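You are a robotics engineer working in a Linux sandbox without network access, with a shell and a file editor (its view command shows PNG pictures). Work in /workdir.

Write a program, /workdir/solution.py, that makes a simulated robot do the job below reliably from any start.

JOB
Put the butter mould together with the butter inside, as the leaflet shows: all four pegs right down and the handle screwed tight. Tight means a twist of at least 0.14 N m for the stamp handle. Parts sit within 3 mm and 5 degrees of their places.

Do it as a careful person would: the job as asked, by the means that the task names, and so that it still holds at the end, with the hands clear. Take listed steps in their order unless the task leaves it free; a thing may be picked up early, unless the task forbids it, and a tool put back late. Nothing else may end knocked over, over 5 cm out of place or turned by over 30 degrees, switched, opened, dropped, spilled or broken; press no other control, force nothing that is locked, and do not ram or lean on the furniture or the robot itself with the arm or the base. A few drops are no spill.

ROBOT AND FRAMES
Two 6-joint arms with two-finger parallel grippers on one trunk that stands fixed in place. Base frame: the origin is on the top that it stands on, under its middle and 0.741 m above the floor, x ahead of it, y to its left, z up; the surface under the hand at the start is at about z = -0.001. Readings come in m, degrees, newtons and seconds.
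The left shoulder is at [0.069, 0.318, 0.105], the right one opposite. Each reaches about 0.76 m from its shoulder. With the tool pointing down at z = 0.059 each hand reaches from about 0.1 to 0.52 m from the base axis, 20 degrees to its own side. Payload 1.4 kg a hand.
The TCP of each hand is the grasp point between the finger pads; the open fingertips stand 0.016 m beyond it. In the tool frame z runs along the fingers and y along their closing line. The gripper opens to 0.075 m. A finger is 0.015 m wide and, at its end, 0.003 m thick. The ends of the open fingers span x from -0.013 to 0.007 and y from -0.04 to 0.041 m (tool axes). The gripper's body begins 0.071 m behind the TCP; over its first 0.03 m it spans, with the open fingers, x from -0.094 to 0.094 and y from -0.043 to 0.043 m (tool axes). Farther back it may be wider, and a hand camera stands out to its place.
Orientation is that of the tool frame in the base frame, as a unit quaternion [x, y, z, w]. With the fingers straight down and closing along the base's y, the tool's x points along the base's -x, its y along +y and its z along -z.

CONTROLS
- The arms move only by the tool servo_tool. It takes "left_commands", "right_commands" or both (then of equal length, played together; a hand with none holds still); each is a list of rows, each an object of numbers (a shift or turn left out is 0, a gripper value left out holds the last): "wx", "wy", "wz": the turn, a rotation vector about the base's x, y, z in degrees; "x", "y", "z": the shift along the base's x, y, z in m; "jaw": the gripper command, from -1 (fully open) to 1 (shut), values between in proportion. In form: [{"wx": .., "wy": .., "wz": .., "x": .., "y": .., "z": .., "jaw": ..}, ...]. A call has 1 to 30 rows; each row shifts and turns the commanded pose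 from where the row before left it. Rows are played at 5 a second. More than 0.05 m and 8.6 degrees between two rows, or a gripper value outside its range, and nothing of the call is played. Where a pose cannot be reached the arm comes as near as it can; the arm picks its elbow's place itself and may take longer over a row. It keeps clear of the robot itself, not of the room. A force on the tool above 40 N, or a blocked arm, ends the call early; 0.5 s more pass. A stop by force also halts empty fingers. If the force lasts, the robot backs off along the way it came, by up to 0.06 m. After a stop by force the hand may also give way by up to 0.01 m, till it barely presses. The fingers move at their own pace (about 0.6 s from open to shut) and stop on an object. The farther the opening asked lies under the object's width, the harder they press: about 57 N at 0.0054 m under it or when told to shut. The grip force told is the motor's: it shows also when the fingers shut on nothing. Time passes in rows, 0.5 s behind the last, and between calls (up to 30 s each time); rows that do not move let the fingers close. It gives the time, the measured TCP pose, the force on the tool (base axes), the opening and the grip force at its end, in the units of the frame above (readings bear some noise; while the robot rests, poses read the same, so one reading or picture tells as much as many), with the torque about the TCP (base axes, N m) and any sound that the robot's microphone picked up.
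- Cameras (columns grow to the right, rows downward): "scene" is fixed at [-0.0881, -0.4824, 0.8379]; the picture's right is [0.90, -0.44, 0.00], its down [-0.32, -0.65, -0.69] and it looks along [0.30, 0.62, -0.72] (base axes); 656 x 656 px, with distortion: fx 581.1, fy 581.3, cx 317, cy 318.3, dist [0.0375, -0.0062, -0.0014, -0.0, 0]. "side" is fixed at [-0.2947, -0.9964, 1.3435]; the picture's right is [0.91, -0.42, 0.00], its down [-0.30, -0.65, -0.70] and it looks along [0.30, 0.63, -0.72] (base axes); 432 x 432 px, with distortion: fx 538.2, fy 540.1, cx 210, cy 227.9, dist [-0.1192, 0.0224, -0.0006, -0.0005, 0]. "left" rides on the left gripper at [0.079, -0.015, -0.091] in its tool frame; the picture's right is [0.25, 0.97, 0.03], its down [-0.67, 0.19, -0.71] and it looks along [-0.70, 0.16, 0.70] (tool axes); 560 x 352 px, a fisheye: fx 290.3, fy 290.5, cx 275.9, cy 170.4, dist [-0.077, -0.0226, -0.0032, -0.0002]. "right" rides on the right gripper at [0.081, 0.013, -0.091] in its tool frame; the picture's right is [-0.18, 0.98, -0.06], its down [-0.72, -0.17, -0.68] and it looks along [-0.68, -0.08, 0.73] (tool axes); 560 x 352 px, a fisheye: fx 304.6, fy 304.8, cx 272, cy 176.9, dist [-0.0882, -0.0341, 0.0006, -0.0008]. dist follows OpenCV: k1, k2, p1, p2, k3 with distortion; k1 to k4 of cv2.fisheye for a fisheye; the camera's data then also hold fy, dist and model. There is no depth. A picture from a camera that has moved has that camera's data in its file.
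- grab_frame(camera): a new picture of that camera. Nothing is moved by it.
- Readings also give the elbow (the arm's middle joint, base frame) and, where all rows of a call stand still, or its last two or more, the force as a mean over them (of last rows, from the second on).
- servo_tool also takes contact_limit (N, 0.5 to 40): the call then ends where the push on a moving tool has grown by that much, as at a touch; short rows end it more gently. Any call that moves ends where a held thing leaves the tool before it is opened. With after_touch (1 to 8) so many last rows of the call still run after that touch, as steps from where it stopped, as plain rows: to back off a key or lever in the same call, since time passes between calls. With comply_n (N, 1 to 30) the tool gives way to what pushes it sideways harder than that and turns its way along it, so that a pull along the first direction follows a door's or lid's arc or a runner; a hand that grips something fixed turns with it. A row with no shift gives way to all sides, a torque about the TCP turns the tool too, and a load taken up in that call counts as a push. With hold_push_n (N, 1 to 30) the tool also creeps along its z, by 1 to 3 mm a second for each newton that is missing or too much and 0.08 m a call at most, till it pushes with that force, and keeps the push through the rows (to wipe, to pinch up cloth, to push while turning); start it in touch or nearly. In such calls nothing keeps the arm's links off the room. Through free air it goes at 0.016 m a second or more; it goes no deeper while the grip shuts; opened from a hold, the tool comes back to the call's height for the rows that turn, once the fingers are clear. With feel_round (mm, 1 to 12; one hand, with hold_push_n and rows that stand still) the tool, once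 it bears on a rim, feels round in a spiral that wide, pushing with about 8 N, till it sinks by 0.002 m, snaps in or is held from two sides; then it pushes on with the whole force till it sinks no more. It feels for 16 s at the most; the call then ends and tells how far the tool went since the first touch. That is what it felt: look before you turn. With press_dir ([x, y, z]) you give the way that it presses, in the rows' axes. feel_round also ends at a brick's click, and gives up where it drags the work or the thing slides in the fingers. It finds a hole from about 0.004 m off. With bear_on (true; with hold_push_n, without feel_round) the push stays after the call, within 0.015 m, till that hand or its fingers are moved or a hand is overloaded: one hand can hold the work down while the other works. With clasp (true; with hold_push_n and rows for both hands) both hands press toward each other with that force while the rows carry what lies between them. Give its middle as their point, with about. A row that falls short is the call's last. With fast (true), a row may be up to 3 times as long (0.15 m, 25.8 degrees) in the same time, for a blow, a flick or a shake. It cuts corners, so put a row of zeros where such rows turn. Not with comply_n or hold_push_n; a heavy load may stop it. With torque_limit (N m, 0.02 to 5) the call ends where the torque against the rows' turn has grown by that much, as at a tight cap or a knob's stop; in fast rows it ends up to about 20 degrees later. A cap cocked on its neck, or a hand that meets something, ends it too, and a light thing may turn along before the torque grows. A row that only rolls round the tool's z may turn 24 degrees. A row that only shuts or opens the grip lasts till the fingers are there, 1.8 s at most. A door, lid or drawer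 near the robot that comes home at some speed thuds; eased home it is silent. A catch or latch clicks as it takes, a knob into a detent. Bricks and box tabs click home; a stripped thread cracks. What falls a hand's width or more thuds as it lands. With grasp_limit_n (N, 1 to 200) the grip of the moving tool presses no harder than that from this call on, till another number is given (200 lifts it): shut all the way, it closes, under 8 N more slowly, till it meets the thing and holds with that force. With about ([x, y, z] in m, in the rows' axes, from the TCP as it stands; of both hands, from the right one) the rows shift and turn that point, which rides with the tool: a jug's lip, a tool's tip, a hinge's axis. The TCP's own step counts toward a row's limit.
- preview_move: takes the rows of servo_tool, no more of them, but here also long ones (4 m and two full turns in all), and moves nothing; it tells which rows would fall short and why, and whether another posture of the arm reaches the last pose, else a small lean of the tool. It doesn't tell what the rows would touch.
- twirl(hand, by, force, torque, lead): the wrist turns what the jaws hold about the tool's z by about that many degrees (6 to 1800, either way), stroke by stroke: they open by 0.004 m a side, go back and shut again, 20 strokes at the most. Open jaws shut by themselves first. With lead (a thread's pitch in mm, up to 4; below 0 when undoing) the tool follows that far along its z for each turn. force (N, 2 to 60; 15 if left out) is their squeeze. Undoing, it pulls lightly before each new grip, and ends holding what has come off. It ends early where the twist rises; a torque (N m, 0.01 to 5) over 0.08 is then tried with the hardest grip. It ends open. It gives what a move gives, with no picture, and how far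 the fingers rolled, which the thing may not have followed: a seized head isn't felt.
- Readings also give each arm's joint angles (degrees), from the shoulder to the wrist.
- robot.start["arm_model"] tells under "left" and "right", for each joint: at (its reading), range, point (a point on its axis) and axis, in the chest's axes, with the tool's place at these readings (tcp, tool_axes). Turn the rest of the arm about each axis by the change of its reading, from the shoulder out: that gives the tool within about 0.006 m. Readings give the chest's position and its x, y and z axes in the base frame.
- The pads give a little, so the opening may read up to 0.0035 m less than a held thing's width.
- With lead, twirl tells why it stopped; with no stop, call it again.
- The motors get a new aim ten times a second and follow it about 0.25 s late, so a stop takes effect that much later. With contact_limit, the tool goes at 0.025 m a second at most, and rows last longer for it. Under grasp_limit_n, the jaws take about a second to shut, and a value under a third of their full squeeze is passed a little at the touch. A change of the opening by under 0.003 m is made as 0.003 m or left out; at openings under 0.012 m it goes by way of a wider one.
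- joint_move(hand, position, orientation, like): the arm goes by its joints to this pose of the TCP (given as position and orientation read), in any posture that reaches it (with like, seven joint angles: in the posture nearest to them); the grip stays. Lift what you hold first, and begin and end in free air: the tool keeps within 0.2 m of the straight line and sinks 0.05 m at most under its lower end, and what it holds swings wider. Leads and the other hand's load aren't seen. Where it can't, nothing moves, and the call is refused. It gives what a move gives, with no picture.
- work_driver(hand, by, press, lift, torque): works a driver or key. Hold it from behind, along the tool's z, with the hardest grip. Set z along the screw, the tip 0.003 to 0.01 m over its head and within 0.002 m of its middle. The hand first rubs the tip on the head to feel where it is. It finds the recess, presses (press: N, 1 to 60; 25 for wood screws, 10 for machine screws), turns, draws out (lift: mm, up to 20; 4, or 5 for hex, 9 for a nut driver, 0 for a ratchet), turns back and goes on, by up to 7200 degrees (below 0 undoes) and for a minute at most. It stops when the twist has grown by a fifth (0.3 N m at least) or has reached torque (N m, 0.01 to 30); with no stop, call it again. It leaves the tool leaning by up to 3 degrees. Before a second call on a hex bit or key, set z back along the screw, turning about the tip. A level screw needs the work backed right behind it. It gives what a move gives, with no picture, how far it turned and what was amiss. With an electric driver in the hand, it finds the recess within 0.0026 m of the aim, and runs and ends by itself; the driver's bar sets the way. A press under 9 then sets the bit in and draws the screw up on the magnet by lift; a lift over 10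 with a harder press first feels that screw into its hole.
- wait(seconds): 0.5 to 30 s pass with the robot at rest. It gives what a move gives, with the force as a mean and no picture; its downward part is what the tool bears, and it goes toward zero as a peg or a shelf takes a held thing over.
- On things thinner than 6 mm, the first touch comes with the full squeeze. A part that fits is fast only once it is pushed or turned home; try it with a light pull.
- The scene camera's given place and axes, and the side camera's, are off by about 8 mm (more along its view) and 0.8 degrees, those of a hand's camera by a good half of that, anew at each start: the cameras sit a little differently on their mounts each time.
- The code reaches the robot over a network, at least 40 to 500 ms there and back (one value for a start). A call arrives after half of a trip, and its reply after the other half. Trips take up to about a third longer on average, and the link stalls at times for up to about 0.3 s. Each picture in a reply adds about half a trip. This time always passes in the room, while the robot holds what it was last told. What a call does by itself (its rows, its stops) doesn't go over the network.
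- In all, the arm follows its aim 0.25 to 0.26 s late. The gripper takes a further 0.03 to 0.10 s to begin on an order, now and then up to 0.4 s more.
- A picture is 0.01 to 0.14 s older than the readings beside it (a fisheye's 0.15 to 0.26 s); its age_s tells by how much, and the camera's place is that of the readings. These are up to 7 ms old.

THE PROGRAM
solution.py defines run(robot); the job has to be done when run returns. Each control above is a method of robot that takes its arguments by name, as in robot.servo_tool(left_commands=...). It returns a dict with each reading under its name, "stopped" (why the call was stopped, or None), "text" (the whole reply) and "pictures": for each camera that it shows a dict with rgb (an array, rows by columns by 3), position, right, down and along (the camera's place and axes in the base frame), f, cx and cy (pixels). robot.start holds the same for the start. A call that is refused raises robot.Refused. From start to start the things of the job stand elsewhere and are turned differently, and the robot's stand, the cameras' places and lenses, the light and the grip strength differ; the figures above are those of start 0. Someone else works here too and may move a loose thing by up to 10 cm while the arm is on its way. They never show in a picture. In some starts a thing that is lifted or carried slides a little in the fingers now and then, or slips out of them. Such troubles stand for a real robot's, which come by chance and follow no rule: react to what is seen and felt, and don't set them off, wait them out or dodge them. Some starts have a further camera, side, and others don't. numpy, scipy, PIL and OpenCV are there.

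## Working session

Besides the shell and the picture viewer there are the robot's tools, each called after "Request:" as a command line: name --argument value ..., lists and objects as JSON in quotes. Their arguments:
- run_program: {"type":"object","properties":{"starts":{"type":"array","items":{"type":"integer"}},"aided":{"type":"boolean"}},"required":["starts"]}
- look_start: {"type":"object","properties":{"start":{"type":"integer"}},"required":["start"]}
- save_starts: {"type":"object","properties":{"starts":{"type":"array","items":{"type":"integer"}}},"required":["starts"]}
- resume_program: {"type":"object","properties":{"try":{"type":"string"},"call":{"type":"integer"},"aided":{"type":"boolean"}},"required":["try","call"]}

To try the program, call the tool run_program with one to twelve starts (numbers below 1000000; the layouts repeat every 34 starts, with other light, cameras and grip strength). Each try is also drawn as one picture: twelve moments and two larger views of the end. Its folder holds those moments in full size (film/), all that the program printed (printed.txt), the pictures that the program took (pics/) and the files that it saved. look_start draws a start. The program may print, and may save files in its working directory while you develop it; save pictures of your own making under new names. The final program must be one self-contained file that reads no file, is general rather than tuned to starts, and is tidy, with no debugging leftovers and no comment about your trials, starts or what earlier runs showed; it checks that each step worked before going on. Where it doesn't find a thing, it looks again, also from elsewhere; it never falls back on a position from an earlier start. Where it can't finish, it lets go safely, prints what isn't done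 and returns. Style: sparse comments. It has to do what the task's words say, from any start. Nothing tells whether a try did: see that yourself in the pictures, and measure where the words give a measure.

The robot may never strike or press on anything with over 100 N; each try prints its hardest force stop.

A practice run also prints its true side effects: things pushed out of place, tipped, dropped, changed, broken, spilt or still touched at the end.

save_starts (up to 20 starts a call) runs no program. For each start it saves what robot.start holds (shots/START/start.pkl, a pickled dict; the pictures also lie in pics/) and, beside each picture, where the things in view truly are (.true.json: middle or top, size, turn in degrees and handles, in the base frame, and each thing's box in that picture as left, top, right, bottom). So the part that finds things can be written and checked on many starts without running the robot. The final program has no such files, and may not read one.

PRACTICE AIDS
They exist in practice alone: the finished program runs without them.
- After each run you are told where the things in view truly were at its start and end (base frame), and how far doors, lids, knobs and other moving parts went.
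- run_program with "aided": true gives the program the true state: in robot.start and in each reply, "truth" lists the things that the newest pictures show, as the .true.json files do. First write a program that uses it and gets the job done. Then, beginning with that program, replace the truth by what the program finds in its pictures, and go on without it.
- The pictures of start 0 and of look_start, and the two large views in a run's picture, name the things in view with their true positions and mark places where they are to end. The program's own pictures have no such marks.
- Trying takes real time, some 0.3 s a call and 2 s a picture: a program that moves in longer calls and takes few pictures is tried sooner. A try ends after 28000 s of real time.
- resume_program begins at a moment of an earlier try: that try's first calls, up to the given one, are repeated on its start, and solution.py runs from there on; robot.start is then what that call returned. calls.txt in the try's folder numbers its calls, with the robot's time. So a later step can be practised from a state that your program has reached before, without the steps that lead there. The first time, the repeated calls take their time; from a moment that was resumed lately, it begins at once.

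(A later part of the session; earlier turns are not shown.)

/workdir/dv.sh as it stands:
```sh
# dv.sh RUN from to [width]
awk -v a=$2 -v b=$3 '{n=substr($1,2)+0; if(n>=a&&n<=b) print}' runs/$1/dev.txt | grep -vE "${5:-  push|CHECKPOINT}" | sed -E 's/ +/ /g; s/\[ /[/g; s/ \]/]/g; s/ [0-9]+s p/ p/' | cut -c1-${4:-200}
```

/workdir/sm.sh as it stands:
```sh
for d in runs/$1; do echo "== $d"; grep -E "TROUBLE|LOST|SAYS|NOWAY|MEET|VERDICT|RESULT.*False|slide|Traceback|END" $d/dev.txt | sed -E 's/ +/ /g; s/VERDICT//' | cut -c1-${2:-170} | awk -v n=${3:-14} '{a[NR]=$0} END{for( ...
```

Request:
run_program --starts '[1,17,20,24,26,0,2,3,4,7,8,9]' --aided true

```text
start 1: the program ran to its end; ended at 1565 s after 754 calls; force stops 0; side effects: none; picture: runs/019_start1/film.png
truly, at the start (base frame, m): mould board middle [0.43, 0.249, 0.007], turned -120.0 degrees; long side middle [0.7, 0.329, 0.034], turned 24.0 degrees; long side middle [0.721, 0.281, 0.034], turned 24.0 degrees; end piece middle [0.658, 0.424, 0.034], turned 24.0 degrees; end piece middle [0.679, 0.376, 0.034], turned 24.0 degrees; peg middle [0.163, 0.163, 0.032], turned 30.0 degrees; peg middle [0.121, 0.144, 0.032], turned 13.0 degrees; peg middle [0.078, 0.126, 0.032], turned 4.0 degrees; peg middle [0.036, 0.107, 0.032], turned 163.0 degrees; butter block middle [0.207, -0.069, 0.02], turned -35.0 degrees; butter stamp middle [0.412, -0.064, 0.008], turned 174.0 degrees; stamp handle middle [0.561, 0.132, 0.008], turned -132.0 degrees; slotted holder middle [0.689, 0.352, 0.003], turned -156.0 degrees; butter tile middle [0.277, -0.017, -0.004], turned 47.0 degrees; leaflet middle [0.67, -0.093, 0.125], turned -140.0 degrees; peg holder middle [0.099, 0.135, 0.01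], turned -156.0 degrees
truly, at the end (base frame, m): mould board middle [0.43, 0.249, 0.007], turned -120.0 degrees; long side middle [0.462, 0.231, 0.044], turned 59.0 degrees; long side middle [0.399, 0.268, 0.044], turned 59.0 degrees; end piece middle [0.399, 0.195, 0.044], turned -31.0 degrees; end piece middle [0.462, 0.303, 0.044], turned -31.0 degrees; peg middle [0.438, 0.334, 0.06], turned -76.0 degrees; peg middle [0.36, 0.202, 0.06], turned 44.0 degrees; peg middle [0.5, 0.297, 0.06], turned -46.0 degrees; peg middle [0.423, 0.165, 0.06], turned -134.0 degrees; butter block middle [0.428, 0.248, 0.044], turned 61.0 degrees; butter stamp middle [0.429, 0.25, 0.082], turned -121.0 degrees; stamp handle middle [0.429, 0.25, 0.108], turned -130.0 degrees
The mould is together and the handle is tight.

start 17: the program ran to its end; ended at 2082 s after 872 calls; force stops 0; side effects: none; picture: runs/019_start17/film.png
truly, at the start (base frame, m): mould board middle [0.32, 0.201, 0.014], turned -168.0 degrees; long side middle [0.658, 0.18, 0.041], turned 24.0 degrees; long side middle [0.679, 0.133, 0.041], turned 24.0 degrees; end piece middle [0.615, 0.275, 0.041], turned 24.0 degrees; end piece middle [0.636, 0.228, 0.041], turned 24.0 degrees; peg middle [0.251, -0.027, 0.039], turned -48.0 degrees; peg middle [0.218, -0.059, 0.039], turned -169.0 degrees; peg middle [0.185, -0.091, 0.039], turned -89.0 degrees; peg middle [0.152, -0.123, 0.039], turned 68.0 degrees; butter block middle [0.107, 0.139, 0.021], turned 14.0 degrees; butter stamp middle [0.33, -0.092, 0.023], turned 44.0 degrees; stamp handle middle [0.483, 0.077, 0.015], turned 36.0 degrees; peg holder middle [0.202, -0.075, 0.017], turned -136.0 degrees; leaflet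 middle [0.554, -0.174, 0.132], turned -134.0 degrees; butter tile middle [0.391, -0.062, 0.003], turned -151.0 degrees; slotted holder middle [0.647, 0.204, 0.01], turned -156.0 degrees
truly, at the end (base frame, m): mould board middle [0.32, 0.201, 0.014], turned -168.0 degrees; long side middle [0.327, 0.165, 0.051], turned 11.0 degrees; long side middle [0.314, 0.237, 0.051], turned 12.0 degrees; end piece middle [0.381, 0.213, 0.051], turned -79.0 degrees; end piece middle [0.259, 0.188, 0.051], turned -79.0 degrees; peg middle [0.388, 0.252, 0.067], turned -5.0 degrees; peg middle [0.402, 0.18, 0.067], turned 176.0 degrees; peg middle [0.253, 0.151, 0.067], turned -93.0 degrees; peg middle [0.239, 0.222, 0.067], turned 64.0 degrees; butter block middle [0.319, 0.201, 0.051], turned -166.0 degrees; butter stamp middle [0.318, 0.202, 0.089], turned -168.0 degrees; stamp handle middle [0.318, 0.202, 0.115], turned -155.0 degrees
The mould is together and the handle is tight.

start 20: the program ran to its end; ended at 1895 s after 825 calls; force stops 0; side effects: none; picture: runs/019_start20/film.png
truly, at the start (base frame, m): mould board middle [0.191, 0.178, 0.013], turned -95.0 degrees; long side middle [0.422, 0.423, 0.04], turned -86.0 degrees; long side middle [0.474, 0.426, 0.04], turned 93.0 degrees; end piece middle [0.318, 0.416, 0.04], turned 93.0 degrees; end piece middle [0.37, 0.419, 0.04], turned 93.0 degrees; peg middle [0.208, -0.092, 0.038], turned -164.0 degrees; peg middle [0.19, -0.135, 0.038], turned 23.0 degrees; peg middle [0.172, -0.177, 0.038], turned 173.0 degrees; peg middle [0.154, -0.219, 0.038], turned -149.0 degrees; butter block middle [0.393, -0.231, 0.02], turned -167.0 degrees; butter stamp middle [0.491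, 0.008, 0.014], turned 26.0 degrees; stamp handle middle [0.397, 0.149, 0.014], turned 144.0 degrees; butter tile middle [0.341, -0.124, 0.002], turned -94.0 degrees; slotted holder middle [0.396, 0.421, 0.009], turned -87.0 degrees; peg holder middle [0.181, -0.156, 0.016], turned -113.0 degrees; leaflet middle [0.695, 0.034, 0.131], turned -89.0 degrees
truly, at the end (base frame, m): mould board middle [0.191, 0.178, 0.013], turned -96.0 degrees; long side middle [0.155, 0.18, 0.05], turned -96.0 degrees; long side middle [0.228, 0.174, 0.05], turned 84.0 degrees; end piece middle [0.197, 0.239, 0.05], turned 175.0 degrees; end piece middle [0.185, 0.116, 0.05], turned 175.0 degrees; peg middle [0.22, 0.099, 0.066], turned 69.0 degrees; peg middle [0.162, 0.256, 0.066], turned 40.0 degrees; peg middle [0.235, 0.249, 0.066], turned 40.0 degrees; peg middle [0.148, 0.105, 0.066], turned -81.0 degrees; butter block middle [0.192, 0.178, 0.05], turned 84.0 degrees; butter stamp middle [0.192, 0.177, 0.088], turned 84.0 degrees; stamp handle middle [0.192, 0.177, 0.114], turned 159.0 degrees; slotted holder middle [0.396, 0.421, 0.009], turned -87.0 degrees; apple cider bottle middle [0.259, -0.875, 0.073], turned -94.0 degrees
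The mould is together and the handle is tight.

start 24: the program ran to its end; ended at 1540 s after 629 calls; force stops 0; side effects: none; picture: runs/019_start24/film.png
truly, at the start (base frame, m): mould board middle [0.243, 0.124, 0.013], turned -24.0 degrees; long side middle [0.467, 0.32, 0.04], turned 94.0 degrees; long side middle [0.519, 0.323, 0.04], turned 94.0 degrees; end piece middle [0.364, 0.313, 0.04], turned 94.0 degrees; end piece middle [0.416, 0.317, 0.04], turned 93.0 degrees; peg middle [0.291, -0.186, 0.038], turned -31.0 degrees; peg middle [0.292, -0.232, 0.038], turned 56.0 degrees; peg middle [0.293, -0.278, 0.038], turned -159.0 degrees; peg middle [0.294, -0.324, 0.038], turned -152.0 degrees; butter block middle [0.166, -0.116, 0.02], turned -111.0 degrees; butter stamp middle [0.47, 0.045, 0.014], turned 123.0 degrees; stamp handle middle [0.476, 0.173, 0.014], turned -15.0 degrees; slotted holder middle [0.441, 0.318, 0.009], turned -86.0 degrees; butter tile middle [0.437, -0.21, 0.002], turned -136.0 degrees; peg holder middle [0.293, -0.255, 0.016], turned -89.0 degrees; leaflet middle [0.69, -0.017, 0.131], turned -96.0 degrees
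truly, at the end (base frame, m): mould board middle [0.243, 0.125, 0.013], turned -24.0 degrees; long side middle [0.227, 0.092, 0.05], turned 155.0 degrees; long side middle [0.258, 0.158, 0.05], turned -25.0 degrees; end piece middle [0.186, 0.151, 0.05], turned 65.0 degrees; end piece middle [0.299, 0.099, 0.05], turned -115.0 degrees; peg middle [0.188, 0.19, 0.066], turned 29.0 degrees; peg middle [0.327, 0.126, 0.066], turned -100.0 degrees; peg middle [0.157, 0.123, 0.066], turned 140.0 degrees; peg middle [0.296, 0.06, 0.066], turned 145.0 degrees; butter block middle [0.243, 0.126, 0.05], turned -25.0 degrees; butter stamp middle [0.243, 0.124, 0.088], turned 153.0 degrees; stamp handle middle [0.243, 0.124, 0.114], turned 164.0 degrees; peg holder middle [0.293, -0.255, 0.016], turned -88.0 degrees
The mould is together and the handle is tight.

start 26: the program ran to its end; ended at 1303 s after 624 calls; force stops 0; side effects: none; picture: runs/019_start26/film.png
truly, at the start (base frame, m): mould board middle [0.281, 0.042, 0.013], turned 99.0 degrees; long side middle [0.319, 0.354, 0.04], turned 129.0 degrees; long side middle [0.36, 0.386, 0.04], turned 129.0 degrees; end piece middle [0.238, 0.289, 0.04], turned 129.0 degrees; end piece middle [0.279, 0.321, 0.04], turned 129.0 degrees; peg middle [0.147, -0.143, 0.038], turned 159.0 degrees; peg middle [0.146, -0.189, 0.038], turned -164.0 degrees; peg middle [0.145, -0.235, 0.038], turned -57.0 degrees; peg middle [0.144, -0.281, 0.038], turned -42.0 degrees; butter block middle [0.396, -0.198, 0.028], turned 23.0 degrees; butter stamp middle [0.494, -0.045, 0.014], turned -47.0 degrees; stamp handle middle [0.432, 0.137, 0.014], turned -91.0 degrees; butter tile middle [0.364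, -0.247, 0.002], turned -93.0 degrees; slotted holder middle [0.299, 0.337, 0.009], turned -51.0 degrees; peg holder middle [0.146, -0.212, 0.016], turned -91.0 degrees; leaflet middle [0.685, 0.111, 0.131], turned -87.0 degrees
truly, at the end (base frame, m): mould board middle [0.281, 0.042, 0.013], turned 99.0 degrees; long side middle [0.245, 0.035, 0.05], turned 98.0 degrees; long side middle [0.317, 0.047, 0.05], turned 98.0 degrees; end piece middle [0.29, -0.02, 0.05], turned -171.0 degrees; end piece middle [0.272, 0.103, 0.05], turned -171.0 degrees; peg middle [0.306, 0.122, 0.066], turned 80.0 degrees; peg middle [0.329, -0.029, 0.066], turned -66.0 degrees; peg middle [0.256, -0.04, 0.066], turned 74.0 degrees; peg middle [0.234, 0.11, 0.066], turned -63.0 degrees; butter block middle [0.282, 0.04, 0.05], turned 98.0 degrees; butter stamp middle [0.281, 0.042, 0.088], turned -84.0 degrees; stamp handle middle [0.281, 0.042, 0.114], turned 171.0 degrees; slotted holder middle [0.299, 0.337, 0.009], turned -51.0 degrees; peg holder middle [0.178, -0.193, 0.016], turned -91.0 degrees
The mould is together and the handle is tight.

start 0: the program ran to its end; ended at 838 s after 389 calls; force stops 0; side effects: none; picture: runs/019_start0/film.png
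truly, at the start (base frame, m): mould board middle [0.268, 0.194, 0.014], turned -89.0 degrees; long side middle [0.319, 0.52, 0.041], turned 111.0 degrees; long side middle [0.367, 0.538, 0.041], turned 111.0 degrees; end piece middle [0.221, 0.483, 0.041], turned 111.0 degrees; end piece middle [0.27, 0.501, 0.041], turned 111.0 degrees; peg middle [0.206, 0.018, 0.039], turned -68.0 degrees; peg middle [0.205, -0.028, 0.039], turned 38.0 degrees; peg middle [0.204, -0.074, 0.039], turned -95.0 degrees; peg middle [0.203, -0.12, 0.039], turned 65.0 degrees; butter block middle [0.036, -0.106, 0.021], turned -159.0 degrees; butter stamp middle [0.42, 0.095, 0.015], turned -37.0 degrees; stamp handle middle [0.417, 0.309, 0.015], turned -112.0 degrees; slotted holder middle [0.294, 0.511, 0.01], turned -69.0 degrees; butter tile middle [0.363, -0.056, 0.003], turned -106.0 degrees; peg holder middle [0.205, -0.051, 0.017], turned -91.0 degrees; leaflet middle [0.652, 0.075, 0.132], turned -93.0 degrees
truly, at the end (base frame, m): mould board middle [0.268, 0.194, 0.014], turned -89.0 degrees; long side middle [0.304, 0.195, 0.051], turned -89.0 degrees; long side middle [0.231, 0.194, 0.051], turned -89.0 degrees; end piece middle [0.266, 0.257, 0.051], turned 1.0 degrees; end piece middle [0.269, 0.133, 0.051], turned 0.0 degrees; peg middle [0.306, 0.12, 0.067], turned 24.0 degrees; peg middle [0.233, 0.119, 0.067], turned 74.0 degrees; peg middle [0.302, 0.271, 0.067], turned 145.0 degrees; peg middle [0.23, 0.27, 0.067], turned 68.0 degrees; butter block middle [-0.025, -0.156, 0.021], turned -159.0 degrees; butter stamp middle [0.42, 0.095, 0.015], turned -37.0 degrees; stamp handle middle [0.417, 0.309, 0.015], turned -112.0 degrees; slotted holder middle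 [0.294, 0.511, 0.01], turned -69.0 degrees; apple cider bottle middle [0.262, -0.81, 0.074], turned -93.0 degrees
Giving up: there is no free way for the arm.
Not done: butter not in its place, stamp not in its place, handle not in its place, handle not tight.

start 2: the program ran to its end; ended at 1474 s after 669 calls; force stops 0; side effects: none; picture: runs/019_start2/film.png
truly, at the start (base frame, m): mould board middle [0.274, 0.203, 0.01], turned 173.0 degrees; long side middle [0.216, 0.497, 0.037], turned 50.0 degrees; long side middle [0.255, 0.463, 0.037], turned 50.0 degrees; end piece middle [0.137, 0.564, 0.037], turned 50.0 degrees; end piece middle [0.176, 0.53, 0.037], turned 50.0 degrees; peg middle [0.191, 0.004, 0.035], turned 152.0 degrees; peg middle [0.161, -0.03, 0.035], turned 64.0 degrees; peg middle [0.13, -0.065, 0.035], turned -2.0 degrees; peg middle [0.1, -0.099, 0.035], turned -95.0 degrees; butter block middle [0.35, -0.026, 0.025], turned -83.0 degrees; butter stamp middle [0.471, -0.031, 0.011], turned -166.0 degrees; stamp handle middle [0.42, 0.389, 0.011], turned 151.0 degrees; butter tile middle [0.351, -0.037, -0.001], turned -86.0 degrees; leaflet middle [0.705, 0.269, 0.128], turned -96.0 degrees; slotted holder middle [0.196, 0.514, 0.006], turned -130.0 degrees; peg holder middle [0.146, -0.048, 0.013], turned -131.0 degrees
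truly, at the end (base frame, m): mould board middle [0.274, 0.203, 0.01], turned 173.0 degrees; long side middle [0.269, 0.167, 0.047], turned -7.0 degrees; long side middle [0.278, 0.239, 0.047], turned -7.0 degrees; end piece middle [0.336, 0.194, 0.047], turned 83.0 degrees; end piece middle [0.212, 0.21, 0.047], turned -98.0 degrees; peg middle [0.193, 0.177, 0.063], turned 127.0 degrees; peg middle [0.203, 0.249, 0.063], turned 68.0 degrees; peg middle [0.344, 0.157, 0.063], turned 4.0 degrees; peg middle [0.354, 0.23, 0.063], turned -118.0 degrees; butter block middle [0.276, 0.204, 0.047], turned -7.0 degrees; butter stamp middle [0.274, 0.202, 0.085], turned 174.0 degrees; stamp handle middle [0.274, 0.202, 0.111], turned 158.0 degrees; slotted holder middle [0.196, 0.514, 0.006], turned -130.0 degrees; apple cider bottle middle [0.315, -0.782, 0.07], turned -91.0 degrees; cherry cider bottle middle [0.244, -0.882, 0.07], turned -91.0 degrees
The mould is together and the handle is tight.

start 3: the program ran to its end; ended at 1386 s after 677 calls; force stops 0; side effects: none; picture: runs/019_start3/film.png
truly, at the start (base frame, m): mould board middle [0.235, 0.113, 0.011], turned -9.0 degrees; long side middle [0.252, 0.448, 0.038], turned 101.0 degrees; long side middle [0.303, 0.458, 0.038], turned 101.0 degrees; end piece middle [0.149, 0.428, 0.038], turned 101.0 degrees; end piece middle [0.201, 0.438, 0.038], turned 101.0 degrees; peg middle [0.207, -0.13, 0.036], turned 180.0 degrees; peg middle [0.203, -0.176, 0.036], turned -95.0 degrees; peg middle [0.2, -0.222, 0.036], turned -34.0 degrees; peg middle [0.197, -0.268, 0.036], turned -98.0 degrees; butter block middle [0.464, -0.011, 0.026], turned -109.0 degrees; butter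 stamp middle [0.485, 0.355, 0.012], turned 62.0 degrees; stamp handle middle [0.431, 0.199, 0.012], turned -86.0 degrees; peg holder middle [0.202, -0.199, 0.014], turned -94.0 degrees; slotted holder middle [0.226, 0.443, 0.007], turned -79.0 degrees; butter tile middle [0.448, -0.071, 0.0], turned -102.0 degrees; leaflet middle [0.651, 0.049, 0.129], turned -93.0 degrees
truly, at the end (base frame, m): mould board middle [0.235, 0.113, 0.011], turned -9.0 degrees; long side middle [0.229, 0.077, 0.048], turned -10.0 degrees; long side middle [0.241, 0.15, 0.049], turned -10.0 degrees; end piece middle [0.174, 0.124, 0.048], turned -100.0 degrees; end piece middle [0.297, 0.103, 0.048], turned -100.0 degrees; peg middle [0.316, 0.137, 0.065], turned -117.0 degrees; peg middle [0.166, 0.162, 0.065], turned -43.0 degrees; peg middle [0.153, 0.089, 0.064], turned -165.0 degrees; peg middle [0.304, 0.064, 0.064], turned 105.0 degrees; butter block middle [0.233, 0.113, 0.048], turned 169.0 degrees; butter stamp middle [0.237, 0.113, 0.086], turned -12.0 degrees; stamp handle middle [0.237, 0.113, 0.112], turned -173.0 degrees; slotted holder middle [0.228, 0.443, 0.007], turned -79.0 degrees; peg holder middle [0.202, -0.199, 0.014], turned -94.0 degrees
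The mould is together and the handle is tight.

start 4: the program ran to its end; ended at 1589 s after 776 calls; force stops 0; side effects: none; picture: runs/019_start4/film.png
truly, at the start (base frame, m): mould board middle [0.318, 0.205, 0.011], turned -104.0 degrees; long side middle [0.35, 0.529, 0.038], turned 92.0 degrees; long side middle [0.402, 0.531, 0.038], turned 92.0 degrees; end piece middle [0.246, 0.526, 0.038], turned 92.0 degrees; end piece middle [0.298, 0.528, 0.038], turned 92.0 degrees; peg middle [0.138, -0.027, 0.036], turned -3.0 degrees; peg middle [0.151, -0.071, 0.036], turned -104.0 degrees; peg middle [0.163, -0.115, 0.036], turned -45.0 degrees; peg middle [0.176, -0.159, 0.036], turned 68.0 degrees; butter block middle [0.473, -0.003, 0.022], turned -97.0 degrees; butter stamp middle [0.464, 0.174, 0.012], turned 82.0 degrees; stamp handle middle [0.559, 0.189, 0.012], turned -103.0 degrees; slotted holder middle [0.324, 0.529, 0.007], turned -88.0 degrees; butter tile middle [0.428, -0.119, 0.0], turned -82.0 degrees; peg holder middle [0.157, -0.093, 0.014], turned -74.0 degrees
truly, at the end (base frame, m): mould board middle [0.318, 0.205, 0.011], turned -104.0 degrees; long side middle [0.353, 0.197, 0.048], turned -104.0 degrees; long side middle [0.283, 0.215, 0.048], turned -104.0 degrees; end piece middle [0.333, 0.265, 0.048], turned -14.0 degrees; end piece middle [0.303, 0.145, 0.048], turned -14.0 degrees; peg middle [0.335, 0.123, 0.064], turned 120.0 degrees; peg middle [0.372, 0.271, 0.064], turned 131.0 degrees; peg middle [0.301, 0.288, 0.064], turned -79.0 degrees; peg middle [0.264, 0.141, 0.064], turned 92.0 degrees; butter block middle [0.319, 0.208, 0.048], turned -102.0 degrees; butter stamp middle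 [0.318, 0.206, 0.086], turned 77.0 degrees; stamp handle middle [0.318, 0.206, 0.112], turned -146.0 degrees; slotted holder middle [0.325, 0.529, 0.007], turned -88.0 degrees; butter tile middle [0.428, -0.119, 0.0], turned -82.0 degrees; peg holder middle [0.157, -0.094, 0.014], turned -74.0 degrees
The mould is together and the handle is tight.

start 7: the program ran to its end; ended at 1885 s after 810 calls; force stops 0; side effects: bm butter broken; picture: runs/019_start7/film.png
truly, at the start (base frame, m): mould board middle [0.252, 0.21, 0.006], turned 76.0 degrees; long side middle [0.326, 0.517, 0.033], turned 121.0 degrees; long side middle [0.371, 0.544, 0.033], turned 121.0 degrees; end piece middle [0.238, 0.462, 0.033], turned 121.0 degrees; end piece middle [0.282, 0.49, 0.033], turned 121.0 degrees; peg middle [0.272, -0.075, 0.031], turned 101.0 degrees; peg middle [0.267, -0.12, 0.031], turned 6.0 degrees; peg middle [0.263, -0.166, 0.031], turned 170.0 degrees; peg middle [0.258, -0.212, 0.031], turned -146.0 degrees; butter block middle [0.418, -0.08, 0.019], turned 63.0 degrees; butter stamp middle [0.472, 0.281, 0.007], turned -174.0 degrees; stamp handle middle [0.453, 0.347, 0.006], turned -78.0 degrees; slotted holder middle [0.304, 0.503, 0.002], turned -59.0 degrees; peg holder middle [0.265, -0.143, 0.009], turned -96.0 degrees; butter tile middle [0.429, 0.009, -0.005], turned -84.0 degrees
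truly, at the end (base frame, m): mould board middle [0.252, 0.21, 0.006], turned 76.0 degrees; long side middle [0.288, 0.202, 0.043], turned -103.0 degrees; long side middle [0.216, 0.219, 0.043], turned -104.0 degrees; end piece middle [0.266, 0.27, 0.043], turned -14.0 degrees; end piece middle [0.238, 0.15, 0.043], turned -13.0 degrees; peg middle [0.27, 0.128, 0.059], turned -27.0 degrees; peg middle [0.305, 0.275, 0.059], turned -1.0 degrees; peg middle [0.234, 0.293, 0.059], turned 10.0 degrees; peg middle [0.198, 0.146, 0.059], turned -63.0 degrees; butter block middle [0.37, -0.149, 0.013], turned 57.0 degrees; butter stamp middle [0.472, 0.281, 0.007], turned -174.0 degrees; stamp handle middle [0.453, 0.347, 0.006], turned -78.0 degrees; slotted holder middle [0.304, 0.503, 0.002], turned -59.0 degrees; peg holder middle [0.265, -0.143, 0.009], turned -96.0 degrees
Giving up: the butter does not stay in its place.
Not done: butter not in its place, stamp not in its place, handle not in its place, handle not tight.

start 8: the program ran to its end; ended at 1697 s after 743 calls; force stops 0; side effects: none; picture: runs/019_start8/film.png
truly, at the start (base frame, m): mould board middle [0.313, 0.152, 0.013], turned -87.0 degrees; long side middle [0.286, 0.441, 0.04], turned 113.0 degrees; long side middle [0.333, 0.461, 0.04], turned 113.0 degrees; end piece middle [0.19, 0.401, 0.04], turned 113.0 degrees; end piece middle [0.238, 0.421, 0.04], turned 113.0 degrees; peg middle [0.162, -0.055, 0.038], turned -119.0 degrees; peg middle [0.168, -0.1, 0.038], turned 134.0 degrees; peg middle [0.175, -0.146, 0.038], turned -100.0 degrees; peg middle [0.181, -0.191, 0.038], turned -83.0 degrees; butter block middle [0.45, -0.232, 0.025], turned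 127.0 degrees; butter stamp middle [0.516, 0.078, 0.014], turned -110.0 degrees; stamp handle middle [0.507, 0.326, 0.014], turned 56.0 degrees; slotted holder middle [0.262, 0.431, 0.009], turned -67.0 degrees; butter tile middle [0.407, -0.147, 0.002], turned -121.0 degrees; peg holder middle [0.172, -0.123, 0.016], turned -82.0 degrees; leaflet middle [0.707, -0.03, 0.131], turned -84.0 degrees
truly, at the end (base frame, m): mould board middle [0.313, 0.151, 0.013], turned -87.0 degrees; long side middle [0.277, 0.149, 0.05], turned 93.0 degrees; long side middle [0.35, 0.153, 0.05], turned 93.0 degrees; end piece middle [0.317, 0.09, 0.05], turned -177.0 degrees; end piece middle [0.31, 0.213, 0.05], turned -178.0 degrees; peg middle [0.353, 0.077, 0.066], turned -70.0 degrees; peg middle [0.346, 0.228, 0.066], turned -12.0 degrees; peg middle [0.274, 0.225, 0.066], turned -103.0 degrees; peg middle [0.281, 0.074, 0.066], turned -149.0 degrees; butter block middle [0.313, 0.152, 0.05], turned 94.0 degrees; butter stamp middle [0.312, 0.152, 0.088], turned 93.0 degrees; stamp handle middle [0.312, 0.152, 0.114], turned 138.0 degrees; slotted holder middle [0.262, 0.431, 0.009], turned -67.0 degrees
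The mould is together and the handle is tight.

start 9: the program ran to its end; ended at 1325 s after 642 calls; force stops 0; side effects: none; picture: runs/019_start9/film.png
truly, at the start (base frame, m): mould board middle [0.237, 0.043, 0.012], turned 94.0 degrees; long side middle [0.289, 0.319, 0.039], turned 66.0 degrees; long side middle [0.336, 0.297, 0.039], turned 66.0 degrees; end piece middle [0.194, 0.361, 0.039], turned 66.0 degrees; end piece middle [0.241, 0.34, 0.039], turned 66.0 degrees; peg middle [0.167, -0.152, 0.037], turned 55.0 degrees; peg middle [0.172, -0.197, 0.037], turned 19.0 degrees; peg middle [0.178, -0.243, 0.037], turned 48.0 degrees; peg middle [0.183, -0.289, 0.037], turned -94.0 degrees; butter block middle [0.437, 0.104, 0.019], turned 116.0 degrees; butter stamp middle [0.455, -0.173, 0.019], turned -164.0 degrees; stamp handle middle [0.499, 0.19, 0.013], turned -102.0 degrees; butter tile middle [0.415, -0.25, 0.001], turned 106.0 degrees; slotted holder middle [0.265, 0.329, 0.008], turned -114.0 degrees; peg holder middle [0.175, -0.22, 0.015], turned -83.0 degrees; lid middle [0.702, 0.446, 0.123], turned -28.0 degrees
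truly, at the end (base frame, m): mould board middle [0.238, 0.043, 0.012], turned 94.0 degrees; long side middle [0.201, 0.041, 0.049], turned -86.0 degrees; long side middle [0.275, 0.046, 0.049], turned -86.0 degrees; end piece middle [0.242, -0.018, 0.049], turned 4.0 degrees; end piece middle [0.234, 0.106, 0.049], turned 4.0 degrees; peg middle [0.269, 0.122, 0.065], turned 50.0 degrees; peg middle [0.196, 0.117, 0.065], turned 18.0 degrees; peg middle [0.28, -0.029, 0.065], turned 169.0 degrees; peg middle [0.207, -0.035, 0.065], turned -10.0 degrees; butter block middle [0.238, 0.045, 0.049], turned 95.0 degrees; butter stamp middle [0.239, 0.044, 0.087], turned -88.0 degrees; stamp handle middle [0.239, 0.044, 0.113], turned 44.0 degrees; slotted holder middle [0.265, 0.329, 0.008], turned -114.0 degrees; peg holder middle [0.176, -0.221, 0.015], turned -83.0 degrees
The mould is together and the handle is tight.
```

```bash
cd /workdir && cp -r src src_019 && sed -i 's/|slide|/|TAKEN|NUDGE|/' sm.sh && sh sm.sh '019*' 190 8
```

```text
== runs/019_start0
[382 787s p95 m306] LOST butter
[387 802s p97 m318] NOWAY [ 99.7 -36.4 30.6 -8.6 13. -91.5] [122.3 -25.4 39.7 -20. 11.2 73.3] [78. 37.7]
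[387 802s p97 m318] TROUBLE there is no free way for the arm
[387 802s p97 m318] NOWAY [ 99.7 -36.4 30.6 -8.6 13. -91.5] [122.3 -25.4 39.7 -20. 11.2 73.3] [78. 37.7]
[387 802s p97 m318] TROUBLE there is no free way for the arm
[387 802s p97 m318] NOWAY [ 99.7 -36.4 30.6 -8.6 13. -91.5] [122.3 -25.4 39.7 -20. 11.2 73.3] [78. 37.7]
[387 802s p97 m318] TROUBLE there is no free way for the arm
[387 802s p97 m318] NOWAY [ 99.7 -36.4 30.6 -8.6 13. -91.5] [122.3 -25.4 39.7 -20. 11.2 73.3] [78. 37.7]
[389 838s p98 m318]  side 0.8/0, side 0.7/0, piece 2.2/0, piece 0.1/1, peg 0.9/0, peg 1.3/0, peg 1.6/0, peg 1.1/0, block 457.4/70, stamp 195.9/52, handle 213.1/85
[389 838s p98 m318] END cpu 123
... 12
== runs/019_start1
[197 454s p56 m194] RESULT end piece False 0.87/104 [-29.2 -1.8 -0.1 0.3 -0.1 -1.4] true [-90.4 -1.4 52. ] t0 err [-0.1 0.6 0. ]
[199 457s p57 m195] RESULT end piece False 0.86/88 [-29.4 -1.4 0.3 -0.8 -0. -0.9] true [-90.4 -1.4 52. ] t0 err [-0.1 -0.4 -0.4]
[201 460s p58 m196] RESULT end piece False 0.79/106 [-29.4 -2. 0.4 -0.3 0.3 -1.1] true [-90.4 -1.4 52. ] t0 err [-0.2 0.4 -0.5]
[523 1015s p121 m349] LOST handle
[542 1075s p125 m375] LOST handle
[561 1135s p129 m401] LOST handle
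[716 1507s p150 m444] SAYS servo_tool ['stopped in row 15 (left hand): the torque grew by the amount asked; the commanded pose is now the measured one'] stopped in row 15 (left hand): the to
[754 1565s p160 m453]  side 0.4/1, side 1.0/1, piece 1.3/1, piece 1.9/1, peg 2.3/0, peg 0.4/0, peg 1.0/0, peg 1.0/0, block 2.2/1, stamp 1.4/1, handle 1.4/0
[754 1565s p160 m453] END cpu 251
== runs/019_start17
[112 392s p38 m191] slide? long side 0.54 -> 0.83 [ 5. -0.2 1.6 -0.3 -1.8 -0.4] TAKEN
[475 1092s p113 m294] slide? stamp 0.69 -> 0.86 [-2.2 1.1 -3.1 1.6 6.3 1.4] TAKEN
[495 1141s p118 m299] LOST board
[506 1177s p122 m309] LOST board
[520 1217s p128 m321] LOST board
[530 1244s p132 m329] LOST board
[541 1272s p137 m340] LOST board
[555 1313s p143 m356] LOST board
[872 2082s p198 m458]  side 0.6/1, side 1.6/0, piece 1.5/1, piece 1.4/1, peg 1.8/0, peg 0.9/0, peg 1.8/0, peg 1.0/0, block 1.0/2, stamp 2.2/0, handle 2.2/0
[872 2082s p198 m458] END cpu 132
... 17
== runs/019_start2
[341 760s p87 m322] slide? peg 0.46 -> 0.68 [-1.3 -0.3 -1.5 -0.2 0. 0. ] TAKEN
[473 991s p117 m424] RESULT stamp False 0.70/79 [-2.9 -0.7 1.1 -1. 3.3 0.6] true [-0.9 -1.1 90. ] t0 err [ 1.1 -0.7 -1.2]
[618 1375s p137 m444] SAYS servo_tool ['stopped in row 10 (left hand): the torque grew by the amount asked; the commanded pose is now the measured one'] stopped in row 10 (left hand): the to
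[669 1474s p150 m456]  side 0.7/0, side 0.6/0, piece 2.1/0, piece 1.5/1, peg 1.9/0, peg 0.6/0, peg 0.7/0, peg 0.5/0, block 2.2/0, stamp 1.0/1, handle 1.0/0
[669 1474s p150 m456] END cpu 97
== runs/019_start20
[395 926s p97 m309] SAYS servo_tool ['stopped in row 4 (right hand): the held thing left the tool; the commanded pose is now the measured one'] stopped in row 4 (right hand): the held thing 
[457 1039s p108 m338] slide? butter 0.39 -> 0.79 [-9.2 -0.1 -0.3 -0.6 20.1 -0.2] TAKEN
[472 1066s p113 m361] slide? butter 0.56 -> 0.82 [-0.2 0.1 0.9 -0.7 0.4 0. ] TAKEN
[495 1112s p119 m385] slide? butter 0.53 -> 0.84 [-1.2 -0.7 5.5 0.1 -3. 1.4] TAKEN
[739 1694s p155 m421] SAYS servo_tool ['stopped in row 13 (left hand): the torque grew by the amount asked; the commanded pose is now the measured one'] stopped in row 13 (left hand): the to
[751 1713s p156 m422] RESULT stamp False 0.76/83 [-5.3 0.4 0.4 0.7 0.4 -2.4] true [-7.1 0.3 90. ] t0 err [-1.9 0. -0.6]
[753 1716s p157 m423] RESULT stamp False 0.81/77 [-2.2 0.6 1.5 1.2 -3.4 -1.5] true [-7.1 0.3 90. ] t0 err [-3.9 -0. -1.6]
[755 1720s p158 m424] RESULT stamp False 0.82/78 [-5.4 1. -0.9 1.7 1.8 -2. ] true [-7.1 0.3 90. ] t0 err [-2.2 -0.3 0.8]
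[825 1895s p175 m440]  side 1.9/0, side 0.5/0, piece 0.5/1, piece 1.4/1, peg 0.4/0, peg 1.1/0, peg 0.5/0, peg 2.2/0, block 1.0/0, stamp 1.4/0, handle 1.4/0
[825 1895s p175 m440] END cpu 117
== runs/019_start24
[247 598s p67 m207] RESULT end piece False 0.93/122 [34.6 -1.4 0.4 -0.3 1.4 0.3] true [96.6 -3. 52. ] t2 err [ 0.2 -1.7 -0.5]
[249 602s p68 m208] RESULT end piece False 0.79/88 [35. -1.4 0.1 0.1 1.6 0.4] true [96.6 -3. 52. ] t2 err [-0.4 -1.5 -0.2]
[251 606s p69 m209] RESULT end piece False 0.94/110 [34.1 -1.4 0.2 -0.2 1.4 0.3] true [96.6 -3. 52. ] t2 err [ 0.7 -1.7 -0.3]
[498 1133s p124 m318] RESULT handle False 0.90/47 [ 0. -0.1 3.6 -0.4 -0.3 -0. ] true [ -1.4 -1.7 126. ] t0 err [-0.6 -1.1 -3.3]
[600 1471s p137 m331] SAYS servo_tool ['stopped in row 15 (left hand): the torque grew by the amount asked; the commanded pose is now the measured one'] stopped in row 15 (left hand): the to
[629 1539s p142 m335]  side 1.2/1, side 0.5/1, piece 1.7/1, piece 1.2/1, peg 1.1/0, peg 1.8/0, peg 2.2/1, peg 1.3/1, block 1.0/1, stamp 1.0/3, handle 1.0/0
[629 1539s p142 m335] END cpu 97
== runs/019_start26
[247 548s p72 m232] NUDGE [31.2 18. 0. ] 2.824592671343864 right
[319 677s p88 m266] slide? peg 0.57 -> 0.77 [-0.8 -0.8 -3.7 -0.4 -2.4 0. ] TAKEN
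[586 1240s p135 m331] SAYS servo_tool ['stopped in row 15 (left hand): the torque grew by the amount asked; the commanded pose is now the measured one'] stopped in row 15 (left hand): the to
[624 1302s p146 m341]  side 1.3/1, side 0.8/1, piece 1.8/0, piece 0.9/0, peg 0.7/1, peg 2.1/1, peg 1.7/0, peg 1.4/0, block 2.2/1, stamp 0.0/3, handle 0.0/0
[624 1302s p146 m341] END cpu 90
== runs/019_start3
[429 830s p103 m268] RESULT end piece False 0.89/95 [-2.6 -0.2 0. -0.1 0.8 -0.1] true [-62.8 0.2 52. ] t0 err [ 0.3 0.4 -0.1]
[431 834s p104 m269] RESULT end piece False 0.86/76 [ 7. 0.3 0.3 0.1 -6.8 -0.3] true [-62.8 0.2 52. ] t0 err [-5. -0.1 -0.2]
[433 836s p105 m270] RESULT end piece False 0.78/86 [-5. -0.1 1.1 -0.5 2.5 -0.1] true [-62.8 0.2 52. ] t0 err [ 1.8 0. -1.2]
[557 1058s p133 m298] RESULT handle False 0.84/47 [-0.3 0.4 3.4 0.2 -0.1 -0. ] true [ 0. 0. 126.] t0 err [ 0.9 0.1 -3.1]
[659 1353s p146 m311] SAYS servo_tool ['stopped in row 15 (left hand): the torque grew by the amount asked; the commanded pose is now the measured one'] stopped in row 15 (left hand): the to
[677 1386s p151 m315]  side 0.4/1, side 1.3/2, piece 1.6/1, piece 1.8/1, peg 1.2/2, peg 1.4/2, peg 1.6/0, peg 0.9/0, block 2.0/2, stamp 2.0/3, handle 2.0/0
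[677 1386s p151 m315] END cpu 93
== runs/019_start4
[176 454s p54 m198] RESULT end piece False 0.89/120 [ 4.1 -0.4 0.9 -1.3 -3.9 0.2] true [-60.9 0.3 52. ] t0 err [-1.8 -0.1 -1. ]
[178 457s p55 m199] RESULT end piece False 0.75/110 [ 3.8 -0.6 0.7 0.4 -3. 0.3] true [-60.9 0.3 52. ] t0 err [-2. 1.1 -0.7]
[338 720s p90 m450] TROUBLE the peg does not go into its place
[400 811s p106 m574] TROUBLE the peg does not go into its place
[523 1022s p132 m618] LOST butter
[615 1188s p156 m652] RESULT handle False 0.91/51 [-0.5 -0.1 3.2 -0.3 0.1 0. ] true [ 5.3 -0.7 125. ] t0 err [ 2.5 1. -4. ]
[713 1485s p169 m665] SAYS servo_tool ['stopped in row 17 (left hand): the torque grew by the amount asked; the commanded pose is now the measured one'] stopped in row 17 (left hand): the to
[776 1589s p185 m680]  side 1.1/0, side 1.3/0, piece 0.8/0, piece 0.8/0, peg 0.4/0, peg 1.5/0, peg 0.8/0, peg 0.5/0, block 3.2/2, stamp 1.0/1, handle 1.0/0
[776 1589s p185 m680] END cpu 104
== runs/019_start7
[402 906s p99 m292] SAYS servo_tool ['stopped in row 4 (left hand): the held thing left the tool; the commanded pose is now the measured one'] stopped in row 4 (left hand): the held thing le
[413 929s p99 m292] LOST butter
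[442 997s p103 m306] LOST butter
[467 1057s p107 m320] SAYS servo_tool ['stopped in row 4 (left hand): the held thing left the tool; the commanded pose is now the measured one'] stopped in row 4 (left hand): the held thing 
[469 1061s p107 m320] SAYS servo_tool ['stopped in row 4 (left hand): the held thing left the tool; the commanded pose is now the measured one'] stopped in row 4 (left hand): the held thing 
[472 1070s p107 m320] LOST butter
[500 1146s p112 m335] LOST butter
[506 1167s p115 m348] LOST butter
[810 1884s p166 m518]  side 1.0/1, side 0.4/0, piece 1.1/0, piece 1.1/1, peg 0.7/0, peg 1.0/0, peg 1.0/0, peg 0.5/0, block 379.1/19, stamp 242.7/70, handle 263.4/85
[810 1884s p166 m518] END cpu 245
... 25
== runs/019_start8
[307 733s p82 m256] slide? peg 0.54 -> 0.75 [-10.9 -0.6 -4.7 -0.4 13.1 0.1] TAKEN
[325 762s p84 m258] RESULT peg False 0.31/25 [ 1.4 0.3 -0.2 -0.2 -0.4 0. ] true [124.2 -38.6 27. ] t90 err [ 50.9 -2.2 -40.8]
[327 765s p85 m259] RESULT peg False 0.30/19 [ 0.7 0.5 0.2 0.5 0.4 -0. ] true [124.2 -38.6 27. ] t90 err [ 47.8 -2.2 -41.2]
[329 768s p86 m260] RESULT peg False 0.52/21 [ 0.7 -2.7 0.6 -0.1 0.9 -0. ] true [124.2 -38.6 27. ] t90 err [ 50. 0.7 -41.6]
[340 788s p88 m262] LOST board
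[346 801s p91 m269] LOST peg
[348 805s p92 m270] RESULT peg False 0.25/20 [-3.2 0.1 0.5 0.1 -0.1 -0. ] true [124.2 -38.6 27. ] t90 err [ 55.2 -2.3 -41.5]
[350 808s p93 m271] RESULT peg False 0.43/19 [ 0.6 -0. -0.3 -0.4 1.4 0. ] true [124.2 -38.6 27. ] t90 err [ 50.2 -2.1 -40.7]
[743 1696s p171 m394]  side 0.7/0, side 0.4/0, piece 0.8/0, piece 1.1/1, peg 0.7/0, peg 0.5/0, peg 1.7/0, peg 0.8/0, block 1.0/1, stamp 1.4/0, handle 1.4/0
[743 1696s p171 m394] END cpu 133
... 14
== runs/019_start9
[460 893s p110 m321] RESULT stamp False 0.80/131 [ 1.2 0.9 3.2 0.9 -4.5 -0.3] 
[596 1239s p130 m341] SAYS servo_tool ['stopped in row 21 (left hand): the torque grew by the amount asked; the commanded pose is now the measured one'] stopped in row 21 (left hand): the to
[642 1325s p141 m351]  side 0.7/0, side 0.6/1, piece 0.3/0, piece 2.2/0, peg 1.1/1, peg 1.2/0, peg 0.9/1, peg 0.3/0, block 2.0/1, stamp 1.4/2, handle 1.4/0
[642 1325s p141 m351] END cpu 97
```

```bash
cd /workdir && sh dv.sh 019_start7 385 510 200 | grep -v "find" | head -60
```

```text
[387 p96 m289] look 0.88 slack [0. 0.1 -0.1 0.2 0.1 0.] | board 0.87/174 [0.4 -1.5 0. 0. -0. 0.3] | peg 0.66/28 [-0.5 0.7 -0.2 -0.4 0.4 -0.]
[387 p96 m289] RESULT peg True 0.66/28 [-0.1 0.2 -0.2 -0.4 0.4 -0.] true [76.2 37.5 68.] t0 err [1.2 0.8 0.2]
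[389 p97 m290] look 0.92 slack [0. 0.1 -0.2 -0. -0.1 -0.] | board 0.95/238 [-1.5 -0.1 0. -0. 0. -0.2] | peg 0.78/14 [0. 0. 0. 0.2 0. -0.] | peg 0.81/17 [0.1 -0. 0.9 0.4 -0.2 0.] | peg 0.70/16 [0.3 -0.
[389 p97 m290] CREEP [-0.7 -0.7 -1.7 -0.4] ['[', '0.9'] ['[', '0.'] ['[-61.6', '-0.9'] ['[61.6', '0.9']
[389 p97 m290] PLAN butter left tilt 30 cost 6.9 direct
[391 p98 m291] look 0.94 slack [0.2 0. 0.4 0.1 0.1 -0.] | butter 0.94/94 [0.3 0.4 -1.7 3.5 -4.3 0.]
[391 p98 m291] part 0.94/94 err [-2. 3.3 0.7]
[393 p99 m292] look 0.95 slack [-0.1 -0.1 0.5 0.1 -0. 0.] | butter 0.95/124 [-0.4 0.2 -0.4 0.5 0. -0.2]
[393 p99 m292] part 0.95/124 err [-1.8 3.6 1.1]
[402 p99 m292] SAYS servo_tool ['stopped in row 4 (left hand): the held thing left the tool; the commanded pose is now the measured one'] stopped in row 4 (left hand): the held thing left the tool; th
[402 p99 m292] soft 49.2 0.1
[404 p99 m292] soft 49.2 0.2
[406 p99 m292] soft 49.2 0.0
[408 p99 m292] soft 46.699999999999996 2.9
[410 p99 m292] soft 46.5 3.8
[410 p99 m292] gripped 46.5 3.8 [-0.1 -0.1 -3.8 4.1 1.8 0.1]
[413 p99 m292] LOST butter
[418 p101 m304] PLAN butter right tilt 10 cost 2.0 [170. -90. 0.]
[420 p102 m305] look 0.87 slack [-0.3 -0.2 1.9 0. -0. -0.] | butter 0.87/89 [11.8 -1.9 -8.1 -0. 0.1 0.]
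[420 p102 m305] part 0.87/89 err [-7.4 -9.8 7.9]
[422 p103 m306] look 0.89 slack [-0.4 0.2 -1.1 -0. 0. 0.] | butter 0.89/102 [-0.1 0.2 1.1 -0.1 0.8 -0.1]
[422 p103 m306] part 0.89/102 err [-7.3 -10. 6.7]
[431 p103 m306] soft 50.6 0.0
[433 p103 m306] soft 48.5 0.1
[435 p103 m306] soft 48.5 0.1
[437 p103 m306] soft 49.0 0.0
[439 p103 m306] soft 46.199999999999996 1.9
[439 p103 m306] gripped 46.2 1.9 [1. 1.6 2.8 1.5 1. -0.2]
[442 p103 m306] LOST butter
[446 p105 m318] PLAN butter left tilt 20 cost 2.6 direct
[449 p106 m319] look 0.86 slack [0.2 0.1 0.8 0.1 0.1 0.] | butter 0.86/82 [-1.3 -1.8 -4.3 3.2 -8.6 -2.8]
[449 p106 m319] part 0.86/82 err [-3.4 9.9 8.3]
[451 p107 m320] look 0.81 slack [-1.2 -0.4 -0.1 0. -0.1 -0.1] | butter 0.81/89 [-1. 0.6 0.5 0.5 -0.2 0.2]
[451 p107 m320] part 0.81/89 err [-2.6 10.7 7.8]
[461 p107 m320] soft 48.5 1.8
[463 p107 m320] soft 48.099999999999994 2.4
[465 p107 m320] soft 46.699999999999996 3.2
[467 p107 m320] SAYS servo_tool ['stopped in row 4 (left hand): the held thing left the tool; the commanded pose is now the measured one'] stopped in row 4 (left hand): the held thing left the tool; t
[467 p107 m320] soft 48.300000000000004 0.4
[469 p107 m320] SAYS servo_tool ['stopped in row 4 (left hand): the held thing left the tool; the commanded pose is now the measured one'] stopped in row 4 (left hand): the held thing left the tool; t
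[469 p107 m320] soft 46.699999999999996 3.7
[469 p107 m320] gripped 46.7 3.7 [3.2 1.5 1.7 4.9 4.3 -0.4]
[472 p107 m320] LOST butter
[477 p109 m332] PLAN butter right tilt 10 cost 2.0 [170. -90. 0.]
[479 p110 m333] look 0.87 slack [-0.1 -0.2 2.6 -0. -0. -0.] | butter 0.87/89 [11.1 -3.6 -10.7 1.2 -0.7 0.1]
[479 p110 m333] part 0.87/89 err [-7.7 -9.3 7.3]
[479 p110 m333] PLAN butter right tilt 10 cost 2.0 [170. -90. 0.]
[481 p111 m334] look 0.92 slack [0. 0. 0.4 0. 0. 0.] | butter 0.92/92 [1.2 0.4 -1.6 -0.4 0.3 -0.1]
[481 p111 m334] part 0.92/92 err [-7.8 -10.9 8.8]
[483 p112 m335] look 0.86 slack [-0.2 -0.3 -0.8 0.1 0. 0.] | butter 0.86/105 [-0.1 -0.5 0.8 -0.4 0.3 -0.]
[483 p112 m335] part 0.86/105 err [-8.1 -10.8 8.]
[489 p112 m335] soft 49.9 0.0
[491 p112 m335] soft 49.0 0.5
[493 p112 m335] soft 49.5 0.0
[495 p112 m335] soft 46.699999999999996 1.5
[497 p112 m335] soft 46.199999999999996 3.2
[497 p112 m335] gripped 46.2 3.2 [-0.3 -0.4 0.8 0.1 -0.8 0.3]
[500 p112 m335] LOST butter
[504 p114 m347] PLAN butter right tilt 10 cost 2.0 [170. -90. 0.]
[506 p115 m348] look 0.07 slack [0.3 0.2 0.2 -0. 0.1 -0.] | butter 0.07/90 [-5. 4.3 -1.3 0.3 2.5 2.4]
```

```bash
cd /workdir && grep -h "soft" runs/01[5-9]*/dev.txt | awk '{printf "%s/%s ", substr($6,1,4), $7} END{print ""}'; grep -c . runs/019_start7/calls.txt; sed -n '399,412p' runs/019_start7/calls.txt | cut -c1-200
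```

```text
49.4/6.2 49.6/5.8 49.0/6.6 49.9/3.4 49.2/6.3 49.4/5.6 49.5/5.8 49.9/5.4 49.5/6.1 49.3/6.0 49.8/4.7 49.4/5.6 49.3/6.1 49.2/6.3 49.8/4.8 57.8/5.0 56.8/5.2 57.1/6.0 53.8/4.6 57.1/3.6 57.1/3.9 57.1/3.9 57.1/3.4 57.1/3.7 57.4/4.9 54.1/6.1 49.9/4.0 49.9/3.9 49.9/3.3 49.9/4.1 50.0/3.4 50.0/3.7 50.0/4.3 49.2/6.9 49.4/5.9 49.4/6.1 58.4/5.4 57.1/8.9 50.5/3.4 50.2/4.5 49.7/4.6 49.4/5.9 49.7/4.6 49.8/4.1 49.8/3.8 49.8/4.5 49.3/5.8 49.4/5.3 49.8/4.9 49.2/6.5 49.9/4.6 49.9/4.3 50.0/4.9 49.2/0.1 49.2/0.2 49.2/0.0 46.6/2.9 46.5/3.8 50.6/0.0 48.5/0.1 48.5/0.1 49.0/0.0 46.1/1.9 48.5/1.8 48.0/2.4 46.6/3.2 48.3/0.4 46.6/3.7 49.9/0.0 49.0/0.5 49.5/0.0 46.6/1.5 46.1/3.2 48.3/0.0 49.2/0.0 49.2/0.0 46.6/2.1 46.1/3.4 49.7/1.7 48.5/4.8 49.9/0.1 47.8/0.1 49.2/0.0 46.6/1.3 47.8/0.1 49.0/1.9 49.2/0.3 48.3/0.9 47.4/2.7 46.5/5.2 49.9/0.0 48.0/0.2 49.0/0.1 46.5/2.4 47.1/2.0 48.3/1.3 49.7/0.0 46.9/4.8 49.9/0.2 49.2/0.0 46.9/1.2 49.0/0.0 46.1/2.7 48.3/0.1 49.5/0.2 49.5/0.0 46.6/1.6 46.1/3.1 49.9/0.3 49.0/0.4 48.0/0.0 46.5/1.7 46.6/1.1 49.7/0.0 48.8/0.3 47.8/0.7 48.8/0.1 46.5/2.9 49.9/0.0 49.0/0.0 49.0/0.0 46.5/2.4 46.0/3.3 48.0/0.0 49.5/0.0 49.5/0.1 46.6/1.1 46.0/2.5 49.5/5.8 49.5/5.7 49.9/4.7 
810
399 900.5 s servo_tool
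400 902.0 s servo_tool
401 903.3 s servo_tool
402 906.0 s servo_tool
403 907.3 s servo_tool
404 909.6 s servo_tool
405 910.9 s servo_tool
406 913.0 s servo_tool
407 914.4 s servo_tool
408 916.7 s servo_tool
409 918.0 s servo_tool
410 920.5 s servo_tool
411 921.8 s servo_tool
412 927.8 s servo_tool
```

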